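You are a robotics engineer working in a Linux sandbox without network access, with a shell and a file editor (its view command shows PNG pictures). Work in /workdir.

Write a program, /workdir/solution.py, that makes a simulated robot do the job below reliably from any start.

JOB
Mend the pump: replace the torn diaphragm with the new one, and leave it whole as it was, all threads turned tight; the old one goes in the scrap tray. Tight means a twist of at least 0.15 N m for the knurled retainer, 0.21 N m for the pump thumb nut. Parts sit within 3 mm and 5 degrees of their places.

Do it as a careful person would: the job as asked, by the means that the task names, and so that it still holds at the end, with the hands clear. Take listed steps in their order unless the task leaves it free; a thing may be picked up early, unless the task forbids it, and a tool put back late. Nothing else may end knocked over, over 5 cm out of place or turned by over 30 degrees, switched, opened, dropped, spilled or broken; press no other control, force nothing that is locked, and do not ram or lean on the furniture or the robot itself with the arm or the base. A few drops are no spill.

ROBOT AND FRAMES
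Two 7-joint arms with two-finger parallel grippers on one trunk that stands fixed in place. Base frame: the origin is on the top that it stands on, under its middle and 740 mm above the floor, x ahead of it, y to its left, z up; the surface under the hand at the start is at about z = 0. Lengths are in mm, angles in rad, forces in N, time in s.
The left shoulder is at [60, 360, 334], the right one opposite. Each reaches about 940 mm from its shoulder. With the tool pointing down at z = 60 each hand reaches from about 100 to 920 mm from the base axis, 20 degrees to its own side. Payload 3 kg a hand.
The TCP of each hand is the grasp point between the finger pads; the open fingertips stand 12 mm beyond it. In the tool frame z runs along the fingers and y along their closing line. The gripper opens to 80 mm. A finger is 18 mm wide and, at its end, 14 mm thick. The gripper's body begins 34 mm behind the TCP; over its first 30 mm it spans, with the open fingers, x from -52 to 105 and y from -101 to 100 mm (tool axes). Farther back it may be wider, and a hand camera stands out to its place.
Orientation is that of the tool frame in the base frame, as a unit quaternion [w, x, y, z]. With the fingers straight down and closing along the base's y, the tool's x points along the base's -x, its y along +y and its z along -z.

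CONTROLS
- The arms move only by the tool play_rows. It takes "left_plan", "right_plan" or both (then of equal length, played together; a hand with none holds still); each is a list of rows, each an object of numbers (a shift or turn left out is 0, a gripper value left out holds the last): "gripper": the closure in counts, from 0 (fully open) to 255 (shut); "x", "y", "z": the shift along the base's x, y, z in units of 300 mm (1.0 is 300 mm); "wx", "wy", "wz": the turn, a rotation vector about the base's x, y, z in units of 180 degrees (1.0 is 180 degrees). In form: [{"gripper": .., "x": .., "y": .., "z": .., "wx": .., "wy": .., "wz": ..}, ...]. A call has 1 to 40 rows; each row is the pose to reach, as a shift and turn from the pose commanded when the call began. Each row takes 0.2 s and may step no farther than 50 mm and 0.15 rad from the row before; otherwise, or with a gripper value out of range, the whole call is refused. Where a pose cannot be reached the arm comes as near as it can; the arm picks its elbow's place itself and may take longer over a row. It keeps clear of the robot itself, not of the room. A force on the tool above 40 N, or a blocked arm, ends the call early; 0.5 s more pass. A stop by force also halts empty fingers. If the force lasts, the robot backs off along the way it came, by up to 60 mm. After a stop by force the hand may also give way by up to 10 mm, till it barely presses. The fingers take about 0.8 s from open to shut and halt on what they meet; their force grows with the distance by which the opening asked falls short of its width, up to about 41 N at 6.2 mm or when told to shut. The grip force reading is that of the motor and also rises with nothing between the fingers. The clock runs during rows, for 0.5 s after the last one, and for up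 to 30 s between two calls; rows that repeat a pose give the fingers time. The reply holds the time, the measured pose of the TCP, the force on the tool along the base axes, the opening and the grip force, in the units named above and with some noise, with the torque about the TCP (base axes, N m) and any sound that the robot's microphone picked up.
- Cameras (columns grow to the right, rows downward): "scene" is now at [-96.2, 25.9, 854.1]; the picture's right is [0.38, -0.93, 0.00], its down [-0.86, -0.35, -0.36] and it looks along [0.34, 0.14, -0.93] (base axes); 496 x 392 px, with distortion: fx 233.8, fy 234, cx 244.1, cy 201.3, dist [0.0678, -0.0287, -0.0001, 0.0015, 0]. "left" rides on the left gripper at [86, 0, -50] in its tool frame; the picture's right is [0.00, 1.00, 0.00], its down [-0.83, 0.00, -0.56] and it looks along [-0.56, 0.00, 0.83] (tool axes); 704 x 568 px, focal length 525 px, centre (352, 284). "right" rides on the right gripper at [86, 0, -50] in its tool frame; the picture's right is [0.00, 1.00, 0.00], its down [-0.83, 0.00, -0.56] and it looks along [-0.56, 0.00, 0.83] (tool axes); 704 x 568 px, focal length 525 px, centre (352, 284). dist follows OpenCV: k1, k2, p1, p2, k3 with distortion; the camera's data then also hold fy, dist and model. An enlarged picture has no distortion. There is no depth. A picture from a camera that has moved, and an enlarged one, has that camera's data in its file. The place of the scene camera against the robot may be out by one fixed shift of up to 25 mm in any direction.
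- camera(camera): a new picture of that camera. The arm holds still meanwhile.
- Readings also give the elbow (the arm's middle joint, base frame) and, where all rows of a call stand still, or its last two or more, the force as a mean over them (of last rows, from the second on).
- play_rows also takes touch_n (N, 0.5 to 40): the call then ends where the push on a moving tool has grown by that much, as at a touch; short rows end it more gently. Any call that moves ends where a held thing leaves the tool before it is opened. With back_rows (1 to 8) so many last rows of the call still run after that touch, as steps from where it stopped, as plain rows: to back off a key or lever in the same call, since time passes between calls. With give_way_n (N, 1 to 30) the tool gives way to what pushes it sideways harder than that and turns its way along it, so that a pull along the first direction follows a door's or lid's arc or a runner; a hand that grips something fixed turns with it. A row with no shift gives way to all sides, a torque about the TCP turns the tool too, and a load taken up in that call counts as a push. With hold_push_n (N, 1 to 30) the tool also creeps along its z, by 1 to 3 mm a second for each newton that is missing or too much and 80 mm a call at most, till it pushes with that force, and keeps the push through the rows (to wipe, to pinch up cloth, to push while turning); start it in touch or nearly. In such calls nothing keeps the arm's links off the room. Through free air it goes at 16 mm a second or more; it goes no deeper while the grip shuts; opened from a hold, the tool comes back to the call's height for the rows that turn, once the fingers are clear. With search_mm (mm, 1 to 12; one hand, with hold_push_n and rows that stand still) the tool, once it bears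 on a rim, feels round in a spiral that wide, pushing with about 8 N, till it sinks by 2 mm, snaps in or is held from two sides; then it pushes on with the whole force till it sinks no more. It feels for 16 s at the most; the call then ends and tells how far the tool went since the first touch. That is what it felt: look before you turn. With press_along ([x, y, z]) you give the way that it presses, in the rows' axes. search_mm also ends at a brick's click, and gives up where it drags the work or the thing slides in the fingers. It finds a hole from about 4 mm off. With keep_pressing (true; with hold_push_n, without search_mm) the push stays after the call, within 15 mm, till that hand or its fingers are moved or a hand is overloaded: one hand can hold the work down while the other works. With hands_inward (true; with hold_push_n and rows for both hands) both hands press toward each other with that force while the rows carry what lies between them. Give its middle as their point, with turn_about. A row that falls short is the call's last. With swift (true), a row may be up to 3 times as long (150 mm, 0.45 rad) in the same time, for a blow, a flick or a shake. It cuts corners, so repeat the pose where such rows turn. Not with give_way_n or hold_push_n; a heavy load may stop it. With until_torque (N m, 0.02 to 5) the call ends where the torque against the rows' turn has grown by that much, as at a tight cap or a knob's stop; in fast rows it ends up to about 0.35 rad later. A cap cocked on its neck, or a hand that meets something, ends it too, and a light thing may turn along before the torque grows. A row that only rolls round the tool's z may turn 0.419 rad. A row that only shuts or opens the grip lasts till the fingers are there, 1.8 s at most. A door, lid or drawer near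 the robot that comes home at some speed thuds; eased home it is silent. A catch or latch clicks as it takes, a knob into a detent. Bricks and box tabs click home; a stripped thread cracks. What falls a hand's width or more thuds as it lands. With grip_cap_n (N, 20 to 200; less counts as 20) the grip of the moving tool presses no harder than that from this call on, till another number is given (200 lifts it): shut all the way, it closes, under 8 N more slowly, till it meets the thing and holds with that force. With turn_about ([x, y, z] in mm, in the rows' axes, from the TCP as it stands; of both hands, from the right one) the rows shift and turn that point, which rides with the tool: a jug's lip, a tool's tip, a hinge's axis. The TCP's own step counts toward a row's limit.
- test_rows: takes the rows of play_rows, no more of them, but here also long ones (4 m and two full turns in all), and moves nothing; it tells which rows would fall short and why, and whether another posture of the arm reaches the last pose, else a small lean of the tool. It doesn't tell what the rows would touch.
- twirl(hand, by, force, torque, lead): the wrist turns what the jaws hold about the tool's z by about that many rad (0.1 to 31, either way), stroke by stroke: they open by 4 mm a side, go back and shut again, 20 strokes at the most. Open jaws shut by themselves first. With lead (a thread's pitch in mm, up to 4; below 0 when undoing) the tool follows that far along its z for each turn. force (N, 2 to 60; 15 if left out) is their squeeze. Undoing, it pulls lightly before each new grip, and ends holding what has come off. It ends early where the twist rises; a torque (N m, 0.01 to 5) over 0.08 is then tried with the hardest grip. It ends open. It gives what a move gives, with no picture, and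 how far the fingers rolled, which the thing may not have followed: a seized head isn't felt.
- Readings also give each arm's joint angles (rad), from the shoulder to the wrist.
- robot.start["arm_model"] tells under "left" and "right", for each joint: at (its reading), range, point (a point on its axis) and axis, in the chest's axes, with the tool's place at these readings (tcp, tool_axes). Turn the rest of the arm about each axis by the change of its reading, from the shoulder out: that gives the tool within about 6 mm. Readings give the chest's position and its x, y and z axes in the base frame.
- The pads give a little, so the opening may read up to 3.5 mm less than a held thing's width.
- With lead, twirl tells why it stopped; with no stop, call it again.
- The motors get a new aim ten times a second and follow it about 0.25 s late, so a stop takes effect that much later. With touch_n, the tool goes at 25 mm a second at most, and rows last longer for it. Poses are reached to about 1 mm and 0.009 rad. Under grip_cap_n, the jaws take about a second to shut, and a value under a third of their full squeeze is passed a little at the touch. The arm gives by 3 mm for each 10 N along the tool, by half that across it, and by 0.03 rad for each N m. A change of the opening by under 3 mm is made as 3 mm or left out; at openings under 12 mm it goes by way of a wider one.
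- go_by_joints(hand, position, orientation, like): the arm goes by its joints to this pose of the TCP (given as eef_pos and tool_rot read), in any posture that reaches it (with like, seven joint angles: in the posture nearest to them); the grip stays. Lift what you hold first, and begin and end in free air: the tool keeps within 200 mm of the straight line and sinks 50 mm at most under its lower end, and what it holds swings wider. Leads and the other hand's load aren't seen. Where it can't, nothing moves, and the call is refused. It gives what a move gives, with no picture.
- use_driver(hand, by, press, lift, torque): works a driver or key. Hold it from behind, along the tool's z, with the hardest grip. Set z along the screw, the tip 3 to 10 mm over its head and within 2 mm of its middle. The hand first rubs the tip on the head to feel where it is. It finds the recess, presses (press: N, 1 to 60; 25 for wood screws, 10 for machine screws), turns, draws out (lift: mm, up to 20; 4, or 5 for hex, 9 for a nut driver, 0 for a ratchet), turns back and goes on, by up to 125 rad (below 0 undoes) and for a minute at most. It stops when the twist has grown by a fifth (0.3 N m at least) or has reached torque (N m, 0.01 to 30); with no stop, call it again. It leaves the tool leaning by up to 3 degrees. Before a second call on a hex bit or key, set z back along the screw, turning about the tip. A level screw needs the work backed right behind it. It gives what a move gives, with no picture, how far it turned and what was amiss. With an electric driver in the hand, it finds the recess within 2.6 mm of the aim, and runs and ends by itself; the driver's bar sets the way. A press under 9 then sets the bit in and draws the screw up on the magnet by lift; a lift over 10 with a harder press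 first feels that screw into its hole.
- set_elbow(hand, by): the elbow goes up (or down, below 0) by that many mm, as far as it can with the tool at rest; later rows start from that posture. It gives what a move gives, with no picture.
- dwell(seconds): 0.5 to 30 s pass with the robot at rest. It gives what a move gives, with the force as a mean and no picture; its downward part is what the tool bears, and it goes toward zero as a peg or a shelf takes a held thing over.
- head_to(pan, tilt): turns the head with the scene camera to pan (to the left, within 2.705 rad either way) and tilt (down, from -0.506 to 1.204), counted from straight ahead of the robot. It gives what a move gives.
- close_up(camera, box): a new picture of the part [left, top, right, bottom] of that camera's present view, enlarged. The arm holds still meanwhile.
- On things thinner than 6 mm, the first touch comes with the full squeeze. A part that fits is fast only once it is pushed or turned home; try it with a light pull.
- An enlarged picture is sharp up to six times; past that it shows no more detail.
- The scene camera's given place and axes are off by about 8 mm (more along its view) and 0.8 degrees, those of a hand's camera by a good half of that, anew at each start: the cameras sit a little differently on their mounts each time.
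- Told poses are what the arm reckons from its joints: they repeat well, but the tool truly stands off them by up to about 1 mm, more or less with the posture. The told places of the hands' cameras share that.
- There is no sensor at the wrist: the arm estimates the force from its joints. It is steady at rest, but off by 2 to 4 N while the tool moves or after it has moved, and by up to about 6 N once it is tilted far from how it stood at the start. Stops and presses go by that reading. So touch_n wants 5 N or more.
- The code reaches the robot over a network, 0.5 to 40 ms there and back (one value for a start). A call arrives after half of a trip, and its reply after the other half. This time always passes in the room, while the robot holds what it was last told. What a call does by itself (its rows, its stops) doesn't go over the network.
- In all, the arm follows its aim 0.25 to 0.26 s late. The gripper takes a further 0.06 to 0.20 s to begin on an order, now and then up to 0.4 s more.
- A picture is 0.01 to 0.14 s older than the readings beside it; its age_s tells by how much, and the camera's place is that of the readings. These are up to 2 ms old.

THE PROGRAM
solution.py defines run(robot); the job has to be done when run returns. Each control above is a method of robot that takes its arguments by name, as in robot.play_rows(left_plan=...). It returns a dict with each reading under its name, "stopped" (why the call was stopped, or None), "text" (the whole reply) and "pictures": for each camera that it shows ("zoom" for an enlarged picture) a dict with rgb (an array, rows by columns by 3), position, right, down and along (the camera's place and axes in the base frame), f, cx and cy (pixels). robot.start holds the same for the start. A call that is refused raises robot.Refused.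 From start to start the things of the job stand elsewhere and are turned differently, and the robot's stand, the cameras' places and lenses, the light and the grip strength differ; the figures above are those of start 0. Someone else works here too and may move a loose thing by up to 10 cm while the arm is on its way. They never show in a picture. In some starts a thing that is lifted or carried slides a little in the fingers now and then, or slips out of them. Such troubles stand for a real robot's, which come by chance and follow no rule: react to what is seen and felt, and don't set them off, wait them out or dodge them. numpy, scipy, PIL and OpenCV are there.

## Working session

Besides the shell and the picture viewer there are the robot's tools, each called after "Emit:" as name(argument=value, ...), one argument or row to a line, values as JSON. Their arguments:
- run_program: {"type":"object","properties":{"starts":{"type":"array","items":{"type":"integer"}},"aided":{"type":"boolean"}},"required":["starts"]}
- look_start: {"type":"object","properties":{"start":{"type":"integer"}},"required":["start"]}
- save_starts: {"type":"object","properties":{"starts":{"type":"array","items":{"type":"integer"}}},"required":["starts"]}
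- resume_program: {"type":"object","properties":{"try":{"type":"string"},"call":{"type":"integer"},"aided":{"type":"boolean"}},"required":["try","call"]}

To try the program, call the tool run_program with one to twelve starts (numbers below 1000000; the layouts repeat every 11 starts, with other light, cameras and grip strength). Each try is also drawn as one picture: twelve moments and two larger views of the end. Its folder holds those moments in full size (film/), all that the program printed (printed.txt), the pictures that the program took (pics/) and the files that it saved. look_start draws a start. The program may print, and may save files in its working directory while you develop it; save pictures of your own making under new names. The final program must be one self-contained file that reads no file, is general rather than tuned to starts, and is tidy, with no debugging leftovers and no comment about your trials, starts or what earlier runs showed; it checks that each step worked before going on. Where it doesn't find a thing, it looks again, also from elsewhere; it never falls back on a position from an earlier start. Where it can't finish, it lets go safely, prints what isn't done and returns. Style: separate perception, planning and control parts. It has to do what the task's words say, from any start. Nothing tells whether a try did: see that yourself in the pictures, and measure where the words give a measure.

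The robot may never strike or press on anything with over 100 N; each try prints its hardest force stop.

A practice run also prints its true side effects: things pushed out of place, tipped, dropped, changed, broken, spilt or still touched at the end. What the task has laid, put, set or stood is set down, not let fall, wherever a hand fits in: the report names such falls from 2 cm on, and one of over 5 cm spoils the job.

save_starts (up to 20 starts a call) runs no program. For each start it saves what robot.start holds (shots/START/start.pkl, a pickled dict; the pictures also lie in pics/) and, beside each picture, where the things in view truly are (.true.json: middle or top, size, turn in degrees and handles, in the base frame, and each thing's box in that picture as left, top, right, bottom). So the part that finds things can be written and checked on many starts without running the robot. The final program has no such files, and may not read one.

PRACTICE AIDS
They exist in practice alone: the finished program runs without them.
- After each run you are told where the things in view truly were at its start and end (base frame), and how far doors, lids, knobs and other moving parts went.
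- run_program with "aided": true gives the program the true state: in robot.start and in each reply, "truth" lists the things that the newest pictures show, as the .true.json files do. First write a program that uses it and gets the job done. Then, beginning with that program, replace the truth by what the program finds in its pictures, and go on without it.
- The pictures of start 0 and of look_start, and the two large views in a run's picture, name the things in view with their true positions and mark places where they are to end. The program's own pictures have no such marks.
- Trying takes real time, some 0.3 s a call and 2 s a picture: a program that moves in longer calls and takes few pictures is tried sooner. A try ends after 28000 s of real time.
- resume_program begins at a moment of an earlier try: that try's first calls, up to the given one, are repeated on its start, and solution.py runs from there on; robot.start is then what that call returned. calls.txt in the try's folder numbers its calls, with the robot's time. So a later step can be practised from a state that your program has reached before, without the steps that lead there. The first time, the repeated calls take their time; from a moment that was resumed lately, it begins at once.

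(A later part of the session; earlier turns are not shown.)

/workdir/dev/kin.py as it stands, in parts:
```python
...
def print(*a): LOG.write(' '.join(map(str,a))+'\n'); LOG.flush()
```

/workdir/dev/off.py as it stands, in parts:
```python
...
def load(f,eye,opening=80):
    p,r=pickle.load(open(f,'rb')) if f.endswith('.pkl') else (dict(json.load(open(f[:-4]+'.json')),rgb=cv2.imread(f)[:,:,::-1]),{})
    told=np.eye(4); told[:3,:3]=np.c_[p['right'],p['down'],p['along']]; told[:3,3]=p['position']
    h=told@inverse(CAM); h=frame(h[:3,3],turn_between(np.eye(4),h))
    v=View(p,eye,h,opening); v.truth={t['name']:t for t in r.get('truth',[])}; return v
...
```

View /tmp/a.png

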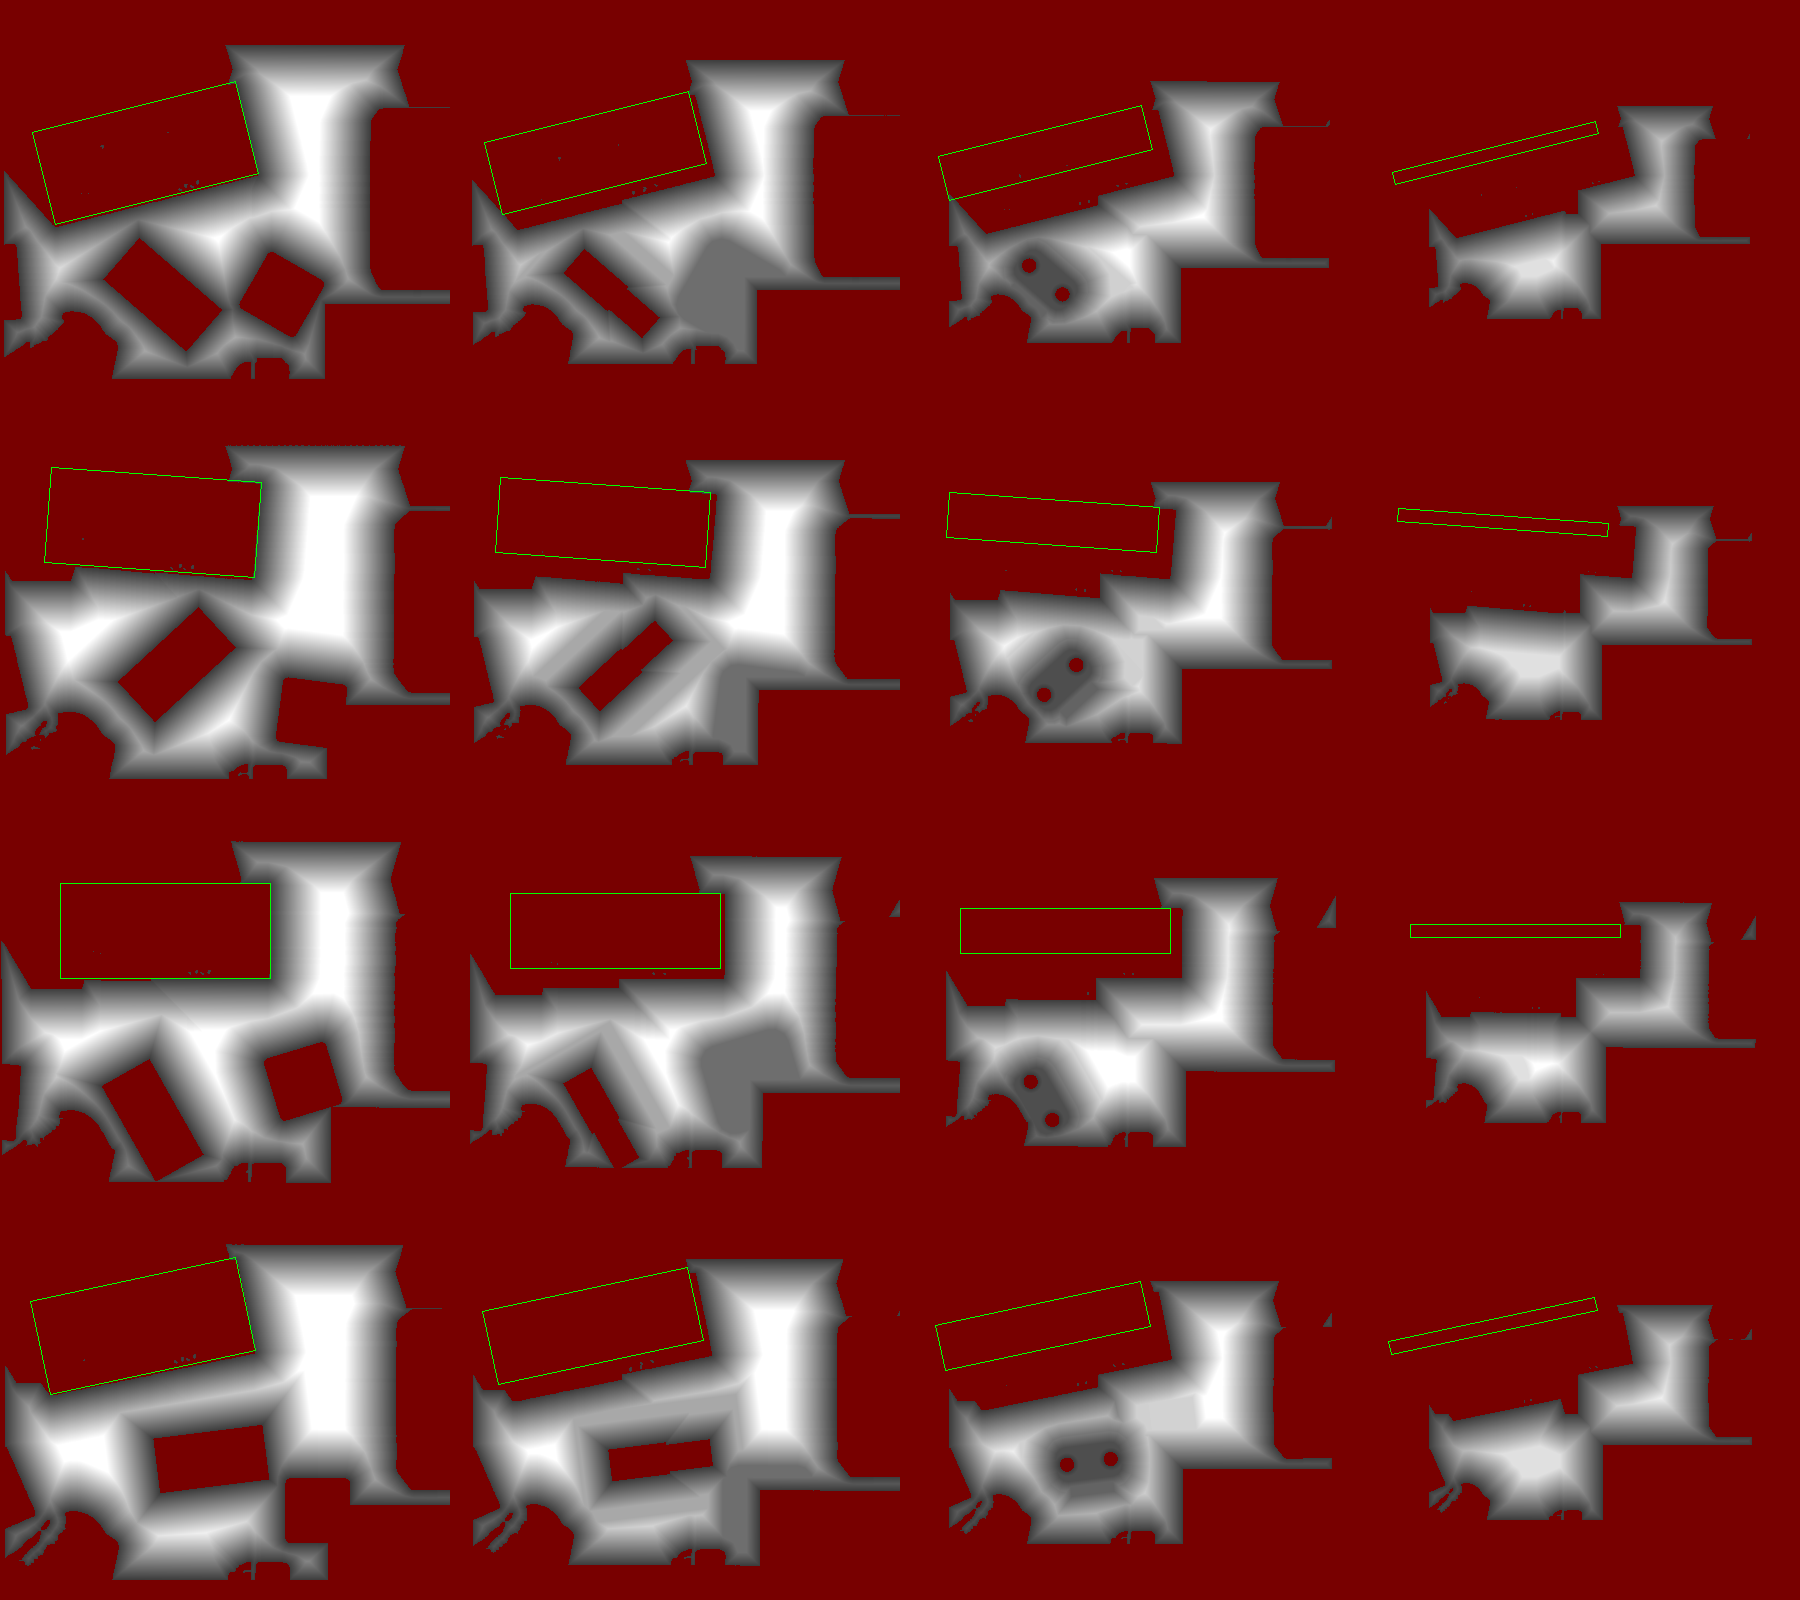

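```bash
cd /workdir && ls runs/015_start8 runs/014_start8 | head -70; cat runs/015_start8/log.txt 2>/dev/null | cut -c1-200 | head -90 || true; head -c 6000 runs/015_start8/printed.txt
```

```text
runs/014_start8:
calls.txt
film
film.png
log.txt
park300_-20.pkl
park300_-20.png
pics
printed.txt
ret_grip.pkl
ret_grip.png
ret_off.pkl
ret_off.png
ret_up.pkl
ret_up.png
seat.pkl
seat.png
side0.pkl
side0.png
solution.py
torn_grip.pkl
torn_grip.png
torn_h.pkl
torn_h.png
torn_t.pkl
torn_t.png
torn_up.pkl
torn_up.png

runs/015_start8:
calls.txt
film
film.png
log.txt
on0.pkl
on0.png
on1.pkl
on1.png
on2.pkl
on2.png
on3.pkl
on3.png
on_end.pkl
on_end.png
on_end2.pkl
on_end2.png
pics
printed.txt
solution.py
  t 402.2 [229.8, 123.5, 118.8] yaw 97.5 F [-1.1, 0.7, -1.5] T [-0.17, 0.07, -0.02] open 26.0 38.4 None []
move right [229.  123.6 113. ] -> [229.3 123.8 112.5] None [-1.185, -0.367, 2.457, 2.34, 0.442, 0.553, -1.513]
  t 404.0 [229.3, 123.8, 112.5] yaw 139.7 F [-2.2, 0.6, -0.9] T [-0.11, -0.18, 0.12] open 26.0 38.5 None []
move right [229.  123.6 110. ] -> [229.4 123.9 109.4] None [-1.189, -0.375, 2.463, 2.339, 0.452, 0.55, -1.518]
  t 404.9 [229.4, 123.9, 109.4] yaw 139.5 F [-2.2, 1.1, -0.7] T [-0.27, -0.12, 0.18] open 26.0 38.5 None []
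move right [229.  123.6 108. ] -> [229.2 123.9 107.8] None [-1.192, -0.379, 2.466, 2.339, 0.457, 0.546, -1.522]
  t 405.7 [229.2, 123.9, 107.8] yaw 139.5 F [-2.0, 1.3, -1.0] T [-0.23, -0.24, 0.18] open 26.0 38.5 None []
move right [229.  123.6 106.5] -> [228.8 123.7 105.7] None [-1.194, -0.384, 2.471, 2.339, 0.464, 0.543, -1.525]
  t 406.4 [228.8, 123.7, 105.7] yaw 139.5 F [-3.2, 1.3, -0.8] T [-0.31, -0.31, 0.05] open 26.0 38.6 None []
move right [229.  123.6 105. ] -> [228.8 123.7 105.7] None [-1.194, -0.384, 2.471, 2.339, 0.464, 0.543, -1.527]
  t 407.2 [228.8, 123.7, 105.7] yaw 139.5 F [-3.3, 0.0, 2.7] T [-0.34, -0.33, 0.05] open 26.0 38.6 None []
move right [229.  123.6 103.5] -> [228.8 123.7 105.7] None [-1.194, -0.386, 2.471, 2.339, 0.466, 0.543, -1.527]
  t 407.9 [228.8, 123.7, 105.7] yaw 139.5 F [-3.6, -1.0, 5.4] T [-0.36, -0.32, 0.05] open 26.0 38.1 None []
   TRUTH knurled retainer [230.0, 123.0, 94.0] [27.0, 27.0, 13.0] 5.0 0 [88.0, 101.0]
  t 409.3 [229.3, 123.7, 105.3] yaw 53.9 F [-2.3, -1.7, 5.2] T [-0.38, -0.06, 0.24] open 26.0 38.1 None []
   TRUTH knurled retainer [230.0, 123.0, 94.0] [27.0, 27.0, 13.0] -80.0 0 [88.0, 101.0]
  t 410.1 [229.3, 123.7, 105.4] yaw 53.9 F [-0.7, 2.0, -6.0] T [-0.32, -0.07, 0.23] open 26.0 38.1 None []
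  t 410.9 [229.3, 123.7, 105.3] yaw 53.9 F [-2.4, -2.2, 4.9] T [-0.39, -0.06, 0.24] open 26.0 38.4 None []
  t 414.2 [228.8, 123.7, 102.9] yaw 139.8 F [-0.1, 0.9, 0.4] T [0.0, 0.14, 0.03] open 26.0 38.4 None []
  t 415.6 [229.6, 124.0, 102.7] yaw 53.9 F [-0.3, 2.2, -1.3] T [-0.38, -0.1, 0.18] open 26.0 38.7 None []
   TRUTH knurled retainer [230.0, 123.0, 94.0] [27.0, 27.0, 13.0] -166.0 0 [87.0, 100.0]
  t 416.4 [229.4, 123.9, 102.7] yaw 54.0 F [1.5, 8.4, -17.7] T [-0.34, -0.04, 0.25] open 26.0 38.5 None []
  t 417.1 [229.3, 123.9, 102.7] yaw 54.1 F [-0.3, 2.2, -1.3] T [-0.48, -0.05, 0.24] open 26.0 38.3 None []
  t 420.5 [228.4, 123.7, 103.1] yaw 140.0 F [-0.1, 0.9, -0.7] T [-0.27, 0.15, 0.12] open 26.0 38.4 None []
  t 421.8 [228.9, 123.8, 102.8] yaw 53.7 F [-1.2, 0.1, 1.1] T [-0.1, -0.19, -0.06] open 26.0 39.0 None []
   TRUTH knurled retainer [230.0, 123.0, 94.0] [27.0, 27.0, 13.0] 108.0 0 [87.0, 100.0]
  t 422.6 [228.9, 123.8, 102.8] yaw 53.9 F [0.2, 3.8, -10.2] T [-0.06, -0.2, -0.08] open 26.0 38.4 None []
  t 423.4 [228.9, 123.8, 102.8] yaw 53.9 F [-1.8, -0.3, 1.0] T [-0.12, -0.18, -0.09] open 26.0 38.2 None []
  t 426.7 [228.4, 123.7, 102.2] yaw 139.6 F [-1.2, 0.2, -0.4] T [-0.16, -0.03, 0.0] open 25.7 38.1 None []
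  t 429.2 [229.0, 123.7, 101.9] yaw 53.9 F [-1.2, 1.1, -1.2] T [-0.16, -0.28, 0.09] open 25.7 38.5 None []
  t 433.3 [228.7, 123.6, 103.1] yaw 140.0 F [-1.1, 0.3, -0.3] T [-0.1, -0.07, 0.06] open 25.5 30.5 None []
  t 434.6 [228.9, 123.5, 102.7] yaw 53.6 F [0.6, 2.2, -1.4] T [-0.28, 0.06, 0.09] open 25.5 30.9 None []
  t 437.2 [228.7, 123.3, 102.1] yaw 139.8 F [-1.0, 0.2, 0.3] T [-0.3, -0.07, 0.01] open 25.7 38.3 None []
  t 438.5 [228.4, 123.3, 101.8] yaw 53.4 F [-1.1, -3.8, 0.8] T [0.02, 0.23, 0.16] open 25.7 38.3 None []
  t 442.0 [228.8, 123.3, 101.8] yaw 139.9 F [-2.4, 1.6, -2.0] T [-0.39, -0.16, 0.12] open 25.7 38.4 None []
  t 443.4 [228.4, 123.3, 101.2] yaw 53.5 F [-0.8, -2.0, -1.2] T [-0.09, -0.05, -0.05] open 25.7 38.4 None []
  t 446.4 [228.5, 123.6, 101.5] yaw 139.9 F [-0.1, 1.2, 0.5] T [-0.16, -0.04, 0.17] open 25.5 31.4 None []
  t 447.7 [228.6, 123.6, 101.2] yaw 53.6 F [0.5, 1.3, -0.5] T [-0.27, 0.11, 0.1] open 25.5 30.3 None []
  t 451.0 [228.3, 123.7, 101.3] yaw 140.0 F [-1.0, -0.1, -1.5] T [-0.16, -0.2, 0.15] open 25.7 38.5 None []
  t 452.4 [228.7, 123.8, 101.0] yaw 53.7 F [-0.5, 0.2, 0.3] T [-0.16, -0.19, 0.07] open 25.7 38.4 None []
  t 455.7 [228.4, 123.8, 101.1] yaw 139.7 F [-3.5, 1.4, -2.1] T [-0.21, -0.12, 0.07] open 25.7 38.4 None []
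  t 457.0 [228.7, 123.8, 100.8] yaw 53.6 F [-0.9, 1.7, -1.4] T [-0.44, -0.03, 0.04] open 25.7 38.2 None []
  t 459.8 [228.5, 123.7, 100.9] yaw 139.7 F [0.3, -0.7, 0.4] T [-0.15, 0.09, 0.04] open 26.0 39.2 None []
  t 461.1 [228.8, 123.3, 100.7] yaw 53.6 F [-0.8, -0.6, -1.3] T [-0.13, -0.23, -0.02] open 26.0 38.6 None []
  t 464.6 [228.6, 123.4, 101.3] yaw 139.7 F [-1.1, 0.2, 0.0] T [-0.19, -0.25, 0.16] open 26.0 38.2 None []
  t 465.9 [228.7, 123.4, 100.9] yaw 53.7 F [-1.4, 0.7, -0.2] T [-0.18, -0.01, 0.01] open 26.0 38.5 None []
  t 469.0 [229.0, 123.1, 100.8] yaw 139.8 F [-0.5, 0.3, 0.0] T [-0.37, 0.15, 0.22] open 26.0 38.8 None []
  t 470.3 [228.4, 123.1, 100.6] yaw 53.5 F [-3.3, -1.4, 0.1] T [-0.28, -0.01, 0.16] open 26.0 38.1 None []
  t 473.1 [228.9, 123.3, 100.7] yaw 139.8 F [-1.3, 2.4, -1.0] T [-0.35, -0.01, 0.03] open 26.0 38.1 None []
  t 474.8 [228.5, 123.2, 100.3] yaw 53.4 F [-2.2, -1.3, -0.7] T [-0.38, -0.1, -0.01] open 26.0 37.8 None []
  t 478.0 [229.2, 122.9, 100.8] yaw 139.7 F [-0.8, 3.2, 1.4] T [-0.64, 0.0, 0.12] open 26.0 38.5 None []
  t 479.4 [228.6, 123.0, 100.1] yaw 53.5 F [-2.2, -3.2, 1.0] T [0.05, -0.13, 0.2] open 26.0 38.6 None []
  t 482.1 [228.8, 123.5, 100.2] yaw 139.9 F [-1.6, 2.1, 1.6] T [-0.39, 0.06, 0.06] open 25.7 38.6 None []
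  t 483.7 [228.9, 123.5, 99.8] yaw 53.7 F [-0.1, 0.7, 0.3] T [-0.05, -0.03, -0.03] open 25.7 38.4 None []
  t 486.8 [229.1, 123.3, 99.8] yaw 140.0 F [-1.7, -0.3, 1.1] T [0.01, -0.19, 0.07] open 25.7 38.9 None []
  t 488.2 [228.6, 123.0, 99.5] yaw 53.6 F [-2.4, -2.3, -1.0] T [-0.03, 0.25, 0.02] open 25.7 38.5 None []
  t 491.6 [228.8, 123.3, 99.5] yaw 139.8 F [-0.9, -1.7, 1.4] T [-0.08, -0.12, 0.1] open 25.5 37.8 None []
  t 492.9 [228.7, 123.3, 99.2] yaw 53.7 F [-2.0, 1.1, -0.9] T [-0.18, -0.35, 0.03] open 25.5 38.5 None []
  t 496.6 [228.7, 123.4, 99.3] yaw 139.8 F [-0.6, 0.8, 0.0] T [-0.24, 0.01, -0.01] open 25.7 38.5 None []
  t 498.3 [228.8, 123.3, 99.0] yaw 53.7 F [-1.4, -0.1, -0.9] T [0.04, 0.01, -0.04] open 25.7 38.8 None []
  t 501.7 [229.0, 123.0, 99.3] yaw 139.9 F [-2.3, -4.0, 0.6] T [-0.23, 0.16, 0.14] open 25.5 38.4 None []
  t 503.1 [228.4, 122.9, 99.0] yaw 53.6 F [-1.5, -4.2, 0.7] T [-0.13, 0.03, 0.14] open 25.5 37.8 None []
  t 506.4 [228.8, 123.1, 99.1] yaw 140.0 F [0.4, -0.5, -0.7] T [0.02, 0.13, 0.1] open 25.7 38.4 None []
  t 507.7 [228.5, 123.1, 99.0] yaw 53.6 F [-2.0, -1.5, -0.4] T [-0.28, -0.05, -0.01] open 25.7 38.5 None []
  t 511.2 [228.5, 123.3, 99.3] yaw 139.9 F [-0.6, 0.2, -1.3] T [-0.04, -0.1, 0.26] open 25.7 38.0 None []
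  t 512.5 [228.4, 123.2, 98.9] yaw 53.5 F [-7.0, -4.4, 1.6] T [0.01, -0.19, -0.01] open 25.7 37.9 None []
  t 516.2 [228.8, 123.1, 98.6] yaw 139.7 F [-2.6, -2.9, 1.2] T [-0.13, 0.02, 0.08] open 26.0 37.9 None []
  t 517.5 [228.3, 123.0, 98.0] yaw 53.7 F [-2.3, -2.7, -0.8] T [-0.18, 0.26, 0.13] open 26.0 38.6 None []
  t 520.8 [228.9, 123.1, 98.3] yaw 139.8 F [-2.5, -3.0, 1.0] T [-0.08, -0.04, 0.01] open 26.0 37.9 None []
  t 522.6 [228.1, 122.5, 98.0] yaw 53.8 F [-4.0, -2.7, 1.5] T [-0.16, 0.1, 0.08] open 26.0 38.8 None []
  t 525.7 [228.9, 123.1, 98.1] yaw 139.7 F [-0.2, -0.7, 0.0] T [-0.32, 0.14, -0.04] open 26.0 38.3 None []
  t 527.5 [228.0, 122.9, 97.7] yaw 54.3 F [-1.7, -3.5, 1.1] T [-0.17, -0.06, 0.06] open 26.0 38.8 None []
  t 531.2 [228.3, 123.2, 98.1] yaw 139.8 F [-2.7, -3.5, 1.9] T [-0.01, -0.03, 0.06] open 26.0 38.5 None []
  t 532.3 [228.5, 123.4, 98.3] yaw 108.1 F [-2.0, -2.8, 3.2] T [-0.01, -0.07, 0.29] open 25.7 37.0 stopped in row 3 (right hand): the torque grew by the amount asked; the commanded pose is now the mea
['chest axes: [[1.0, 0.0, 0.0], [0.0, 1.0, 0.0], [0.0, 0.0, 1.0]]', 'stops so far: 1, the hardest at 40 N', 'stopped in row 3 (right hand): the torque grew by the amount asked; the commanded pose is n
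   TRUTH knurled retainer [229.0, 123.0, 88.0] [27.0, 27.0, 13.0] -13.0 0 [82.0, 95.0]
  t 533.4 [228.5, 123.4, 98.3] yaw 108.2 F [-1.0, -2.4, 2.5] T [0.03, 0.02, 0.29] open 25.7 36.7 None []
   mean [-0.15, -0.56, 0.79]
  t 534.1 [228.5, 123.5, 98.3] yaw 107.2 F [-0.8, -1.8, 1.5] T [0.09, -0.17, 0.55] open 25.7 37.7 None []
  t 534.9 [228.4, 123.6, 98.2] yaw 105.6 F [0.4, 0.0, -0.5] T [-0.08, 0.14, 0.61] open 25.7 36.2 None []
  t 535.6 [228.4, 123.8, 98.2] yaw 103.4 F [-0.5, -0.1, 0.5] T [-0.08, -0.26, 0.24] open 25.5 36.5 None []
  t 536.4 [228.5, 123.5, 98.2] yaw 101.9 F [3.6, 4.6, -0.4] T [-0.14, 0.31, 0.17] open 25.5 36.4 None []
  t 537.1 [228.5, 123.3, 98.2] yaw 99.9 F [-0.3, -0.4, -0.8] T [-0.03, 0.06, 0.18] open 25.7 37.2 None []
  t 537.9 [228.5, 123.2, 98.2] yaw 98.4 F [-1.1, 0.2, -1.0] T [-0.06, -0.08, 0.23] open 25.7 37.1 None []
  t 538.6 [228.6, 123.2, 98.2] yaw 96.7 F [-1.2, -0.4, 0.2] T [-0.04, -0.42, 0.13] open 25.5 36.6 None []
  t 539.4 [228.5, 123.3, 98.2] yaw 94.8 F [0.9, 0.6, 0.1] T [-0.24, 0.11, 0.14] open 25.5 36.7 None []
  t 540.4 [228.5, 123.2, 98.2] yaw 94.5 F [-0.9, 0.8, 0.4] T [-0.21, 0.15, 0.02] open 25.5 36.1 None []
   mean [0.14, 0.83, 0.67]
  t 541.4 [228.5, 123.2, 98.1] yaw 94.5 F [-0.6, 0.6, 0.0] T [-0.21, -0.04, -0.06] open 35.6 0.1 None []
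  t 542.4 [228.5, 123.2, 98.1] yaw 94.5 F [-0.6, 0.6, 0.1] T [-0.2, -0.05, -0.06] open 35.6 0.0 None []
```

```bash
cd /workdir && head -c 7000 runs/012_start8/printed.txt | cut -c1-190; head -30 runs/012_start8/calls.txt | cut -c1-200; python3 -c "
import pickle
s=pickle.load(open('shots/0/start.pkl','rb')); print(s.keys()); print(s['text'][:1500])"
```

```text
1 1.9 s play_rows
2 5.1 s play_rows
3 7.6 s play_rows
4 7.7 s camera
5 11.8 s play_rows
6 11.9 s camera
7 14.2 s play_rows
8 14.3 s camera
9 15.8 s play_rows
10 15.9 s close_up
11 17.5 s play_rows
12 20.6 s play_rows
13 21.8 s play_rows
14 23.1 s play_rows
15 25.7 s play_rows
16 30.8 s play_rows
17 36.0 s play_rows
18 41.1 s play_rows
19 46.1 s play_rows
20 51.6 s play_rows
21 56.8 s play_rows
22 62.3 s play_rows
23 67.5 s play_rows
24 73.0 s play_rows
25 78.6 s play_rows
26 84.0 s play_rows
27 89.7 s play_rows
28 90.9 s play_rows
29 90.9 s camera
30 92.1 s play_rows
dict_keys(['stopped', 'text', 't', 'left_eef_pos', 'left_tool_rot', 'left_ft_force', 'left_torque', 'left_opening', 'left_gripper_force', 'left_joint angles', 'left_elbow', 'right_eef_pos', 'right_tool_rot', 'right_ft_force', 'right_torque', 'right_opening', 'right_gripper_force', 'right_joint angles', 'right_elbow', 'chest position', 'chest axes', 'head pan, tilt', 'pictures', 'arm_model'])
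t: 0.0
left_eef_pos: [379.4, 574.4, 433.8]
left_tool_rot: [0.0, 0.0, 1.0, 0.0]
left_ft_force: [0.0, 0.0, 0.0]
left_torque: [0.0, 0.0, 0.0]
left_opening: 80.1
left_gripper_force: 0.1
left_joint angles: [-0.581, -0.553, -0.009, 2.349, -0.003, 1.346, -0.588]
left_elbow: [-19.9, 308.0, 646.1]
right_eef_pos: [552.0, 28.6, 425.8]
right_tool_rot: [0.0, 0.0, 1.0, 0.0]
right_ft_force: [0.0, 0.0, 0.0]
right_torque: [0.0, 0.0, 0.0]
right_opening: 80.1
right_gripper_force: 0.0
right_joint angles: [0.59, 0.209, 0.089, 1.557, -0.019, 1.377, 0.681]
right_elbow: [177.1, -273.0, 625.8]
chest position: [-0.0, 0.0, 334.0]
chest axes: [[1.0, 0.0, 0.0], [0.0, 1.0, 0.0], [0.0, 0.0, 1.0]]
head pan, tilt: [0.386, 1.199]
```

```bash
cd /workdir && grep -ho "stopped in row[^']*" runs/*/log.txt runs/*/printed.txt | sed 's/[0-9]\+/N/g' | sort | uniq -c | sort -rn | cut -c1-420; grep -h -B3 -A3 "as much as was asked" runs/*/log.txt | cut -c1-330 | head -30; tail -5 runs/015_start8/log.txt | cut -c1-200; grep -n "until_torque" -B12 -A8 runs/015_start8/solution.py | tail -42; grep -H "MOVED" -A1 runs/02[12]*/log.txt | cut -c1-200; ls runs/021_start12 runs/022_start18 | grep "^m[0-9]"
```

```text
     14 stopped in row N (right hand): the force on the tool passed its limit at N N (the readings are from after the stop); the commanded pose is now the measured one []
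      8 stopped in row N (right hand): the held thing left the tool; the commanded pose is now the measured one []
      7 stopped in row N (right hand): the force on the tool passed its limit at N N (the readings are from after the stop); the commanded pose is now the measured one
      6 stopped in row N (right hand): the force on the tool passed its limit at N N (the readings are from after the stop); the commanded pose is now the measured one [N.N, N.N, N.N, N.N, -N.N, N.N, -N.N]
      6 stopped in row N (left hand): the force on the tool changed by as much as was asked; the commanded pose now lies on the row
      5 stopped in row N (right hand): the force on the tool passed its limit at N N (the readings are from after the stop); the commanded pose is now the measured one [N.N, N.N, N.N, N.N, -N.N, N.N, N.N]
      4 stopped in row N (right hand): the force on the tool changed by as much as was asked; the commanded pose now lies on the row
      4 stopped in row N (left hand): the arm was blocked (arm near the robot
      3 stopped in row N (right hand): the held thing left the tool; the commanded pose is now the measured one [N.N, N.N, -N.N, N.N, N.N, N.N, -N.N]
      3 stopped in row N (right hand): the force on the tool passed its limit at N N (the readings are from after the stop); the commanded pose is now the measured one [
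      2 stopped in row N (right hand): the held thing left the tool; the commanded pose is now the measured one [
      1 stopped in row N (right hand): the torque grew by the amount asked; the commanded pose is now the measured one []
      1 stopped in row N (right hand): the torque grew by the amount asked; the commanded pose is now the measured one
      1 stopped in row N (right hand): the held thing left the tool; the commanded pose is now the measured one [N.N, -N.N, -N.N, N.N, N.N, N.N, -N.N]
      1 stopped in row N (right hand): the held thing left the tool; the commanded pose is now the measured one [N.N, -N.N, -N.N, N.N, -N.N, N.N, -N.N]
      1 stopped in row N (right hand): the force on the tool passed its limit at N N (the readings are from after the stop); the commanded pose is now the measured one [-N.N, -N.N, N.N, N.N, N.N, N.N, -N.N]
   TRUTH chamber plate [192.0, 208.0, 90.0] [112.0, 56.0, 16.0] -131.0 0 [82.0, 98.0]
   TRUTH pump scrap None [124.0, 124.0] -120.0 None None
   TRUTH scrap tray [162.0, -61.0, 18.0] [130.0, 130.0, 35.0] -120.0 0 [0.0, 35.0]
move left [ 400 -120   10] -> [ 400.9 -119.5   12.6] stopped in row 1 (left hand): the force on the tool changed by as much as was asked; the commanded pose now lies on the row's line, as far along as the tool got [0.407, 0.773, 0.517, 1.988, -0.703, 0.564, 0.515]
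  t 50.7 [400.9, -119.5, 12.6] yaw -51.4 F [1.8, -0.3, 0.5] T [0.05, 0.13, -0.02] open 39.9 0.0 stopped in row 1 (left hand): the force on the tool changed by as much as was asked; the commanded pose now lies on the row's line, as far along as the tool got []
  t 50.7 [400.9, -119.5, 12.6] yaw -51.4 F [1.8, -0.3, 0.5] T [0.05, 0.13, -0.02] open 39.9 0.0 stopped in row 1 (left hand): the force on the tool changed by as much as was asked; the commanded pose now lies on the row's line, as far along as the tool got []
move left [ 400. -120.   11.] -> [ 399.8 -119.8   13.5] None [0.408, 0.77, 0.518, 1.99, -0.703, 0.564, 0.517]
  t 52.5 [399.8, -119.7, 13.5] yaw -51.4 F [2.2, -0.7, -1.1] T [0.02, 0.16, -0.04] open 69.9 0.0 None []
move left [ 400 -120  100] -> [ 400.8 -119.2  102. ] None [0.307, 0.581, 0.649, 2.054, -0.559, 0.681, 0.424]
--
   TRUTH chamber plate [211.0, 327.0, 90.0] [112.0, 56.0, 16.0] -95.0 0 [82.0, 98.0]
   TRUTH pump scrap None [124.0, 124.0] -98.0 None None
   TRUTH scrap tray [153.0, -134.0, 18.0] [130.0, 130.0, 35.0] -98.0 0 [0.0, 35.0]
move left [ 400 -120   10] -> [ 400.  -119.7   12.4] stopped in row 1 (left hand): the force on the tool changed by as much as was asked; the commanded pose now lies on the row's line, as far along as the tool got [-1.426, -0.901, 2.391, 1.957, 0.974, 0.7, -0.552]
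  t 48.0 [400.0, -119.7, 12.4] yaw -51.4 F [-0.3, -0.2, 1.8] T [0.26, -0.1, -0.07] open 40.0 0.1 stopped in row 1 (left hand): the force on the tool changed by as much as was asked; the commanded pose now lies on the row's line, as far along as the tool got []
  t 48.0 [400.0, -119.7, 12.4] yaw -51.4 F [-0.3, -0.2, 1.8] T [0.26, -0.1, -0.07] open 40.0 0.1 stopped in row 1 (left hand): the force on the tool changed by as much as was asked; the commanded pose now lies on the row's line, as far along as the tool got []
move left [ 400. -120.   11.] -> [ 399.9 -119.7   13.2] None [-1.424, -0.899, 2.389, 1.957, 0.974, 0.7, -0.552]
  t 49.8 [399.9, -119.7, 13.1] yaw -51.4 F [-0.3, -0.3, 0.3] T [0.25, -0.06, -0.14] open 70.0 0.1 None []
move left [ 400 -120  100] -> [ 400.4 -119.4  102.4] None [-1.295, -0.742, 2.218, 2.025, 0.838, 0.808, -0.478]
--
move right [ 400 -120  330] -> [ 400.3 -119.2  329.7] None [0.703, -0.394, -0.084, 2.489, -0.037, 1.047, -0.956]
move right [ 400. -121.  100.] -> [ 399.8 -120.9  100.4] None [0.693, 0.112, -0.075, 2.676, 0.023, 0.358, -1.004]
move right [ 400. -121.   20.] -> [ 399.9 -120.7   20.4] None [0.684, 0.382, -0.044, 2.623, 0.119, 0.14, -1.079]
move right [ 400. -121.    8.] -> [ 399.6 -120.8   12.2] stopped in row 1 (right hand): the force on the tool changed by as much as was asked; the commanded pose now lies on the row's line, as far along as the tool got [0.675, 0.41, -0.037, 2.615, 0.12, 0.119, -1.079]
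  t 75.1 [399.6, -120.8, 12.2] yaw 91.8 F [-0.3, 0.0, 3.4] T [0.1, -0.21, 0.04] open 80.1 0.0 stopped in row 1 (right hand): the force on the tool changed by as much as was asked; the commanded pose now lies on the row's line, as far along as the tool got []
move right [ 400.  -121.    14.2] -> [ 400.7 -121.    14.2] None [0.675, 0.403, -0.038, 2.616, 0.119, 0.124, -1.079]
move right [ 400.3 -120.7   14.2] -> [ 400.7 -121.    14.1] None [0.675, 0.405, -0.038, 2.616, 0.119, 0.124, -1.079]
move right [ 400.6 -120.4   14.2] -> [ 400.9 -120.5   14.2] None [0.677, 0.405, -0.038, 2.615, 0.119, 0.126, -1.079]
--
move right [ 400 -120  330] -> [ 400.1 -120.1  329.7] None [0.637, -0.393, -0.023, 2.487, -0.007, 1.052, -0.977]
  t 541.4 [228.5, 123.2, 98.1] yaw 94.5 F [-0.6, 0.6, 0.0] T [-0.21, -0.04, -0.06] open 35.6 0.1 None []
  t 542.4 [228.5, 123.2, 98.1] yaw 94.5 F [-0.6, 0.6, 0.1] T [-0.2, -0.05, -0.06] open 35.6 0.0 None []
   mean [-0.66, 0.61, 0.02]
   TRUTH knurled retainer [229.0, 123.0, 88.0] [27.0, 27.0, 13.0] -13.0 0 [82.0, 95.0]
time 232.73464512825012
124-    r=robot.dwell(seconds=0.5); robot.start=r
125-    a=Arm(robot,'right')
126-    c=np.array([229.4,123.2,0]); th=np.radians(-83)
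127-    u=np.array([np.cos(th),np.sin(th),0]); yaw=th+np.pi
128-    brief(r)
129-    a.move([229.0,123.6,113],down(yaw+0.75),step=4); brief(a.r)
130-    for z in (110,108,106.5,105,103.5):
131-        a.move([229.0,123.6,z],step=2); brief(a.r)
132-    truth(snap(robot,'right','on0'),'retain')
133-    st=1.5; n=4; drop=0.8*st/6.283
134-    for k in range(3):
135-        if k: play(a,[(0,0,35)]+[(0,st*i/n,None) for i in range(1,n+1)]+[(0,st,None),(0,st,19)])
136:        play(a,[(-drop*i/n,-st*i/n,None) for i in range(1,n+1)],until_torque=0.3)
137-        truth(snap(robot,'right','on%d'%(k+1)),'retain')
138-        play(a,[(4.5,0,None)]); play(a,[(-4.5,0,None)])
139-    for k in range(30):
140-        play(a,[(0,0,35)]+[(0,st*i/n,None) for i in range(1,n+1)]+[(0,st,None),(0,st,19)])
141:        r=play(a,[(-drop*i/n,-st*i/n,None) for i in range(1,n+1)],until_torque=0.3)
142-        if r['stopped']: break
143-    print(r['text'].split('\n')[-3:])
144-    truth(snap(robot,'right','on_end'),'retain')
145-    still(a)
146-    for k in range(8):
147-        play(a,[(0,-0.03,None)]); 
148-    still(a); grip(a,35); still(a)
149-    truth(snap(robot,'right','on_end2'),'retain')
runs/022_start18/log.txt:MOVED in descent [ 340. -120.] [366. -74.]
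runs/022_start18/log.txt-  t 77.1 [340.1, -120.3, 12.4] yaw 91.6 F [-0.4, -0.9, 0.3] T [0.04, 0.05, 0.14] open 80.1 0.0 None []
m0.pkl
m0.png
```

```bash
cd /workdir && python3 - <<'EOF'
import pickle,glob,numpy as np
for f in sorted(glob.glob('shots/*/start.pkl'),key=lambda f:int(f.split('/')[1])):
    s=pickle.load(open(f,'rb')); print(f.split('/')[1],s['left_eef_pos'],s['left_tool_rot'],s['right_eef_pos'],s['right_tool_rot'],s['right_joint angles'])
EOF
grep -h "TEST" runs/02[12]*/log.txt runs/018*/log.txt | cut -c1-400 | sed 's/[0-9]\+/N/g' | sort | uniq -c | sort -rn | head; grep -ho "[^']*out of reach[^']*" runs/*/log.txt runs/*/printed.txt | sed 's/[0-9]\+/N/g' | sort | uniq -c | sort -rn | head -5 | cut -c1-400
```

```text
0 [379.4, 574.4, 433.8] [0.0, 0.0, 1.0, 0.0] [552.0, 28.6, 425.8] [0.0, 0.0, 1.0, 0.0] [0.59, 0.209, 0.089, 1.557, -0.019, 1.377, 0.681]
1 [400.8, 447.3, 398.8] [0.0, 0.0, 1.0, 0.0] [481.6, 56.4, 396.4] [-0.001, 0.0, 1.0, 0.0] [0.686, 0.101, 0.098, 1.775, -0.009, 1.267, 0.785]
2 [393.7, 544.1, 385.3] [-0.001, 0.0, 1.0, 0.0] [485.0, 12.9, 420.3] [0.0, 0.0, 1.0, 0.0] [0.641, 0.009, 0.08, 1.829, 0.0, 1.304, 0.721]
3 [398.9, 540.5, 399.4] [0.0, 0.0, 1.0, 0.0] [485.0, 6.9, 400.2] [-0.001, -0.001, 1.0, 0.0] [0.621, 0.002, 0.091, 1.888, 0.0, 1.251, 0.712]
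4 [405.7, 535.3, 382.5] [-0.001, 0.0, 1.0, 0.0] [483.7, 37.9, 429.1] [-0.001, -0.001, 1.0, 0.0] [0.672, 0.059, 0.084, 1.745, -0.005, 1.339, 0.756]
5 [389.7, 401.9, 388.2] [0.0, -0.001, 1.0, 0.0] [483.8, 33.8, 406.4] [0.0, -0.001, 1.0, 0.0] [0.66, 0.052, 0.093, 1.812, -0.005, 1.278, 0.752]
6 [395.7, 543.1, 398.9] [0.0, 0.0, 1.0, 0.0] [482.1, 54.0, 407.9] [0.0, 0.0, 1.0, 0.0] [0.682, 0.093, 0.096, 1.758, -0.009, 1.292, 0.782]
7 [379.3, 549.9, 434.1] [0.002, 0.001, 1.0, 0.0] [482.0, 55.4, 391.7] [0.0, 0.0, 1.0, 0.0] [0.712, 0.099, 0.068, 1.789, -0.007, 1.253, 0.782]
8 [426.5, 362.6, 352.3] [0.0, 0.0, 1.0, 0.0] [484.7, -8.4, 399.7] [0.0, -0.001, 1.0, 0.0] [0.583, -0.03, 0.108, 1.929, 0.002, 1.243, 0.688]
9 [410.5, 533.2, 401.8] [0.001, -0.001, 1.0, 0.0] [478.4, 79.1, 345.7] [0.0, -0.001, 1.0, 0.0] [-0.141, 0.309, 1.054, 1.812, -0.29, 1.189, 1.002]
10 [192.0, 758.4, 403.0] [0.0, 0.0, 1.0, 0.0] [569.9, 90.3, 375.2] [-0.001, 0.0, 1.0, 0.001] [0.684, 0.403, 0.049, 1.407, -0.019, 1.333, 0.735]
11 [427.7, 518.2, 357.9] [0.0, 0.0, 1.0, 0.0] [526.0, 66.6, 406.6] [0.0, 0.0, 1.0, -0.001] [0.663, 0.227, 0.087, 1.58, -0.021, 1.335, 0.754]
12 [388.2, 542.8, 433.7] [0.0, 0.0, 1.0, 0.0] [555.4, 68.8, 343.7] [0.0, 0.0, 1.0, -0.001] [0.648, 0.325, 0.077, 1.602, -0.028, 1.216, 0.73]
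13 [461.2, 488.1, 345.2] [-0.001, -0.001, 1.0, -0.001] [484.6, 26.8, 334.6] [0.0, -0.001, 1.0, 0.0] [0.66, 0.077, 0.082, 1.965, -0.007, 1.1, 0.744]
14 [414.3, 442.5, 369.0] [0.0, 0.0, 1.0, 0.0] [591.5, 10.5, 396.1] [0.0, 0.0, 1.0, 0.0] [0.543, 0.283, 0.079, 1.529, -0.023, 1.33, 0.621]
15 [408.2, 432.2, 412.0] [0.001, -0.001, 1.0, 0.0] [555.9, 66.2, 343.5] [0.0, 0.0, 1.0, 0.0] [0.644, 0.319, 0.075, 1.611, -0.024, 1.211, 0.726]
16 [374.3, 558.0, 417.0] [-0.003, 0.002, 1.0, -0.001] [550.8, 100.3, 359.8] [0.0, 0.0, 1.0, 0.0] [0.675, 0.379, 0.096, 1.484, -0.037, 1.281, 0.775]
17 [361.4, 485.6, 433.9] [0.001, 0.0, 1.0, 0.0] [484.5, 29.5, 402.7] [-0.001, 0.0, 1.0, 0.0] [0.665, 0.047, 0.079, 1.827, -0.003, 1.267, 0.745]
18 [432.7, 513.7, 346.8] [0.0, -0.001, 1.0, 0.0] [554.5, 76.2, 327.6] [0.0, -0.001, 1.0, 0.0] [0.658, 0.346, 0.075, 1.613, -0.028, 1.183, 0.738]
19 [433.8, 313.6, 397.3] [0.0, 0.0, 1.0, 0.0] [593.4, -91.7, 347.8] [-0.001, -0.001, 1.0, 0.001] [0.377, 0.136, 0.093, 1.854, -0.012, 1.152, 0.473]
20 [294.2, 453.1, 376.9] [-0.001, 0.0, 1.0, 0.0] [510.4, 67.6, 368.0] [0.0, -0.001, 1.0, 0.0] [0.679, 0.201, 0.087, 1.717, -0.019, 1.225, 0.77]
21 [192.0, 758.5, 418.4] [0.0, 0.0, 1.0, 0.0] [485.2, 5.9, 392.5] [0.0, 0.0, 1.0, 0.0] [0.618, 0.002, 0.093, 1.909, 0.0, 1.23, 0.71]
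22 [388.8, 548.1, 392.5] [0.0, -0.001, 1.0, 0.0] [565.9, 93.3, 378.8] [0.0, 0.0, 1.0, 0.0] [0.675, 0.4, 0.068, 1.403, -0.028, 1.34, 0.745]
33 [454.2, 494.6, 361.9] [-0.001, -0.001, 1.0, 0.002] [555.8, 71.3, 341.1] [0.0, 0.0, 1.0, 0.0] [0.623, 0.332, 0.108, 1.6, -0.038, 1.211, 0.738]
1000 [192.6, 758.5, 360.3] [0.0, 0.0, 1.0, 0.0] [480.9, 62.1, 384.3] [0.0, 0.0, 1.0, -0.001] [0.703, 0.115, 0.087, 1.787, -0.01, 1.241, 0.794]
54321 [349.7, 465.9, 433.8] [0.0, -0.001, 1.0, 0.0] [477.1, 88.4, 348.4] [0.001, -0.001, 1.0, 0.001] [-0.04, 0.297, 0.958, 1.785, -0.26, 1.192, 0.993]
     13 TEST motor every row is in reach
      1 TEST motor right hand would fall short: row N, N, N, N, N, N, N, N (row N: the arm would meet the robot's body; short by N.N mm and N.N rad; another posture of the arm reaches the last pose)
      1 TEST every row is in reach
     26 right hand out of reach, approached as far as the arm can: row N (row N: the arm would meet the other arm; short by N.N mm and N.N rad)
      3   t N.N [N.N, N.N, N.N] yaw -N.N F [N.N, N.N, -N.N] T [N.N, N.N, N.N] open N.N N.N None ["left hand out of reach, approached as far as the arm can: row N (row N: the arm would meet the robot
      3   t N.N [N.N, N.N, N.N] yaw -N.N F [N.N, N.N, -N.N] T [N.N, N.N, -N.N] open N.N N.N None ["left hand out of reach, approached as far as the arm can: row N (row N: the arm would meet the robot
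      2 right hand out of reach, approached as far as the arm can: row N
      1 left hand out of reach, approached as far as the arm can: row N (row N: the arm would meet the robot
```

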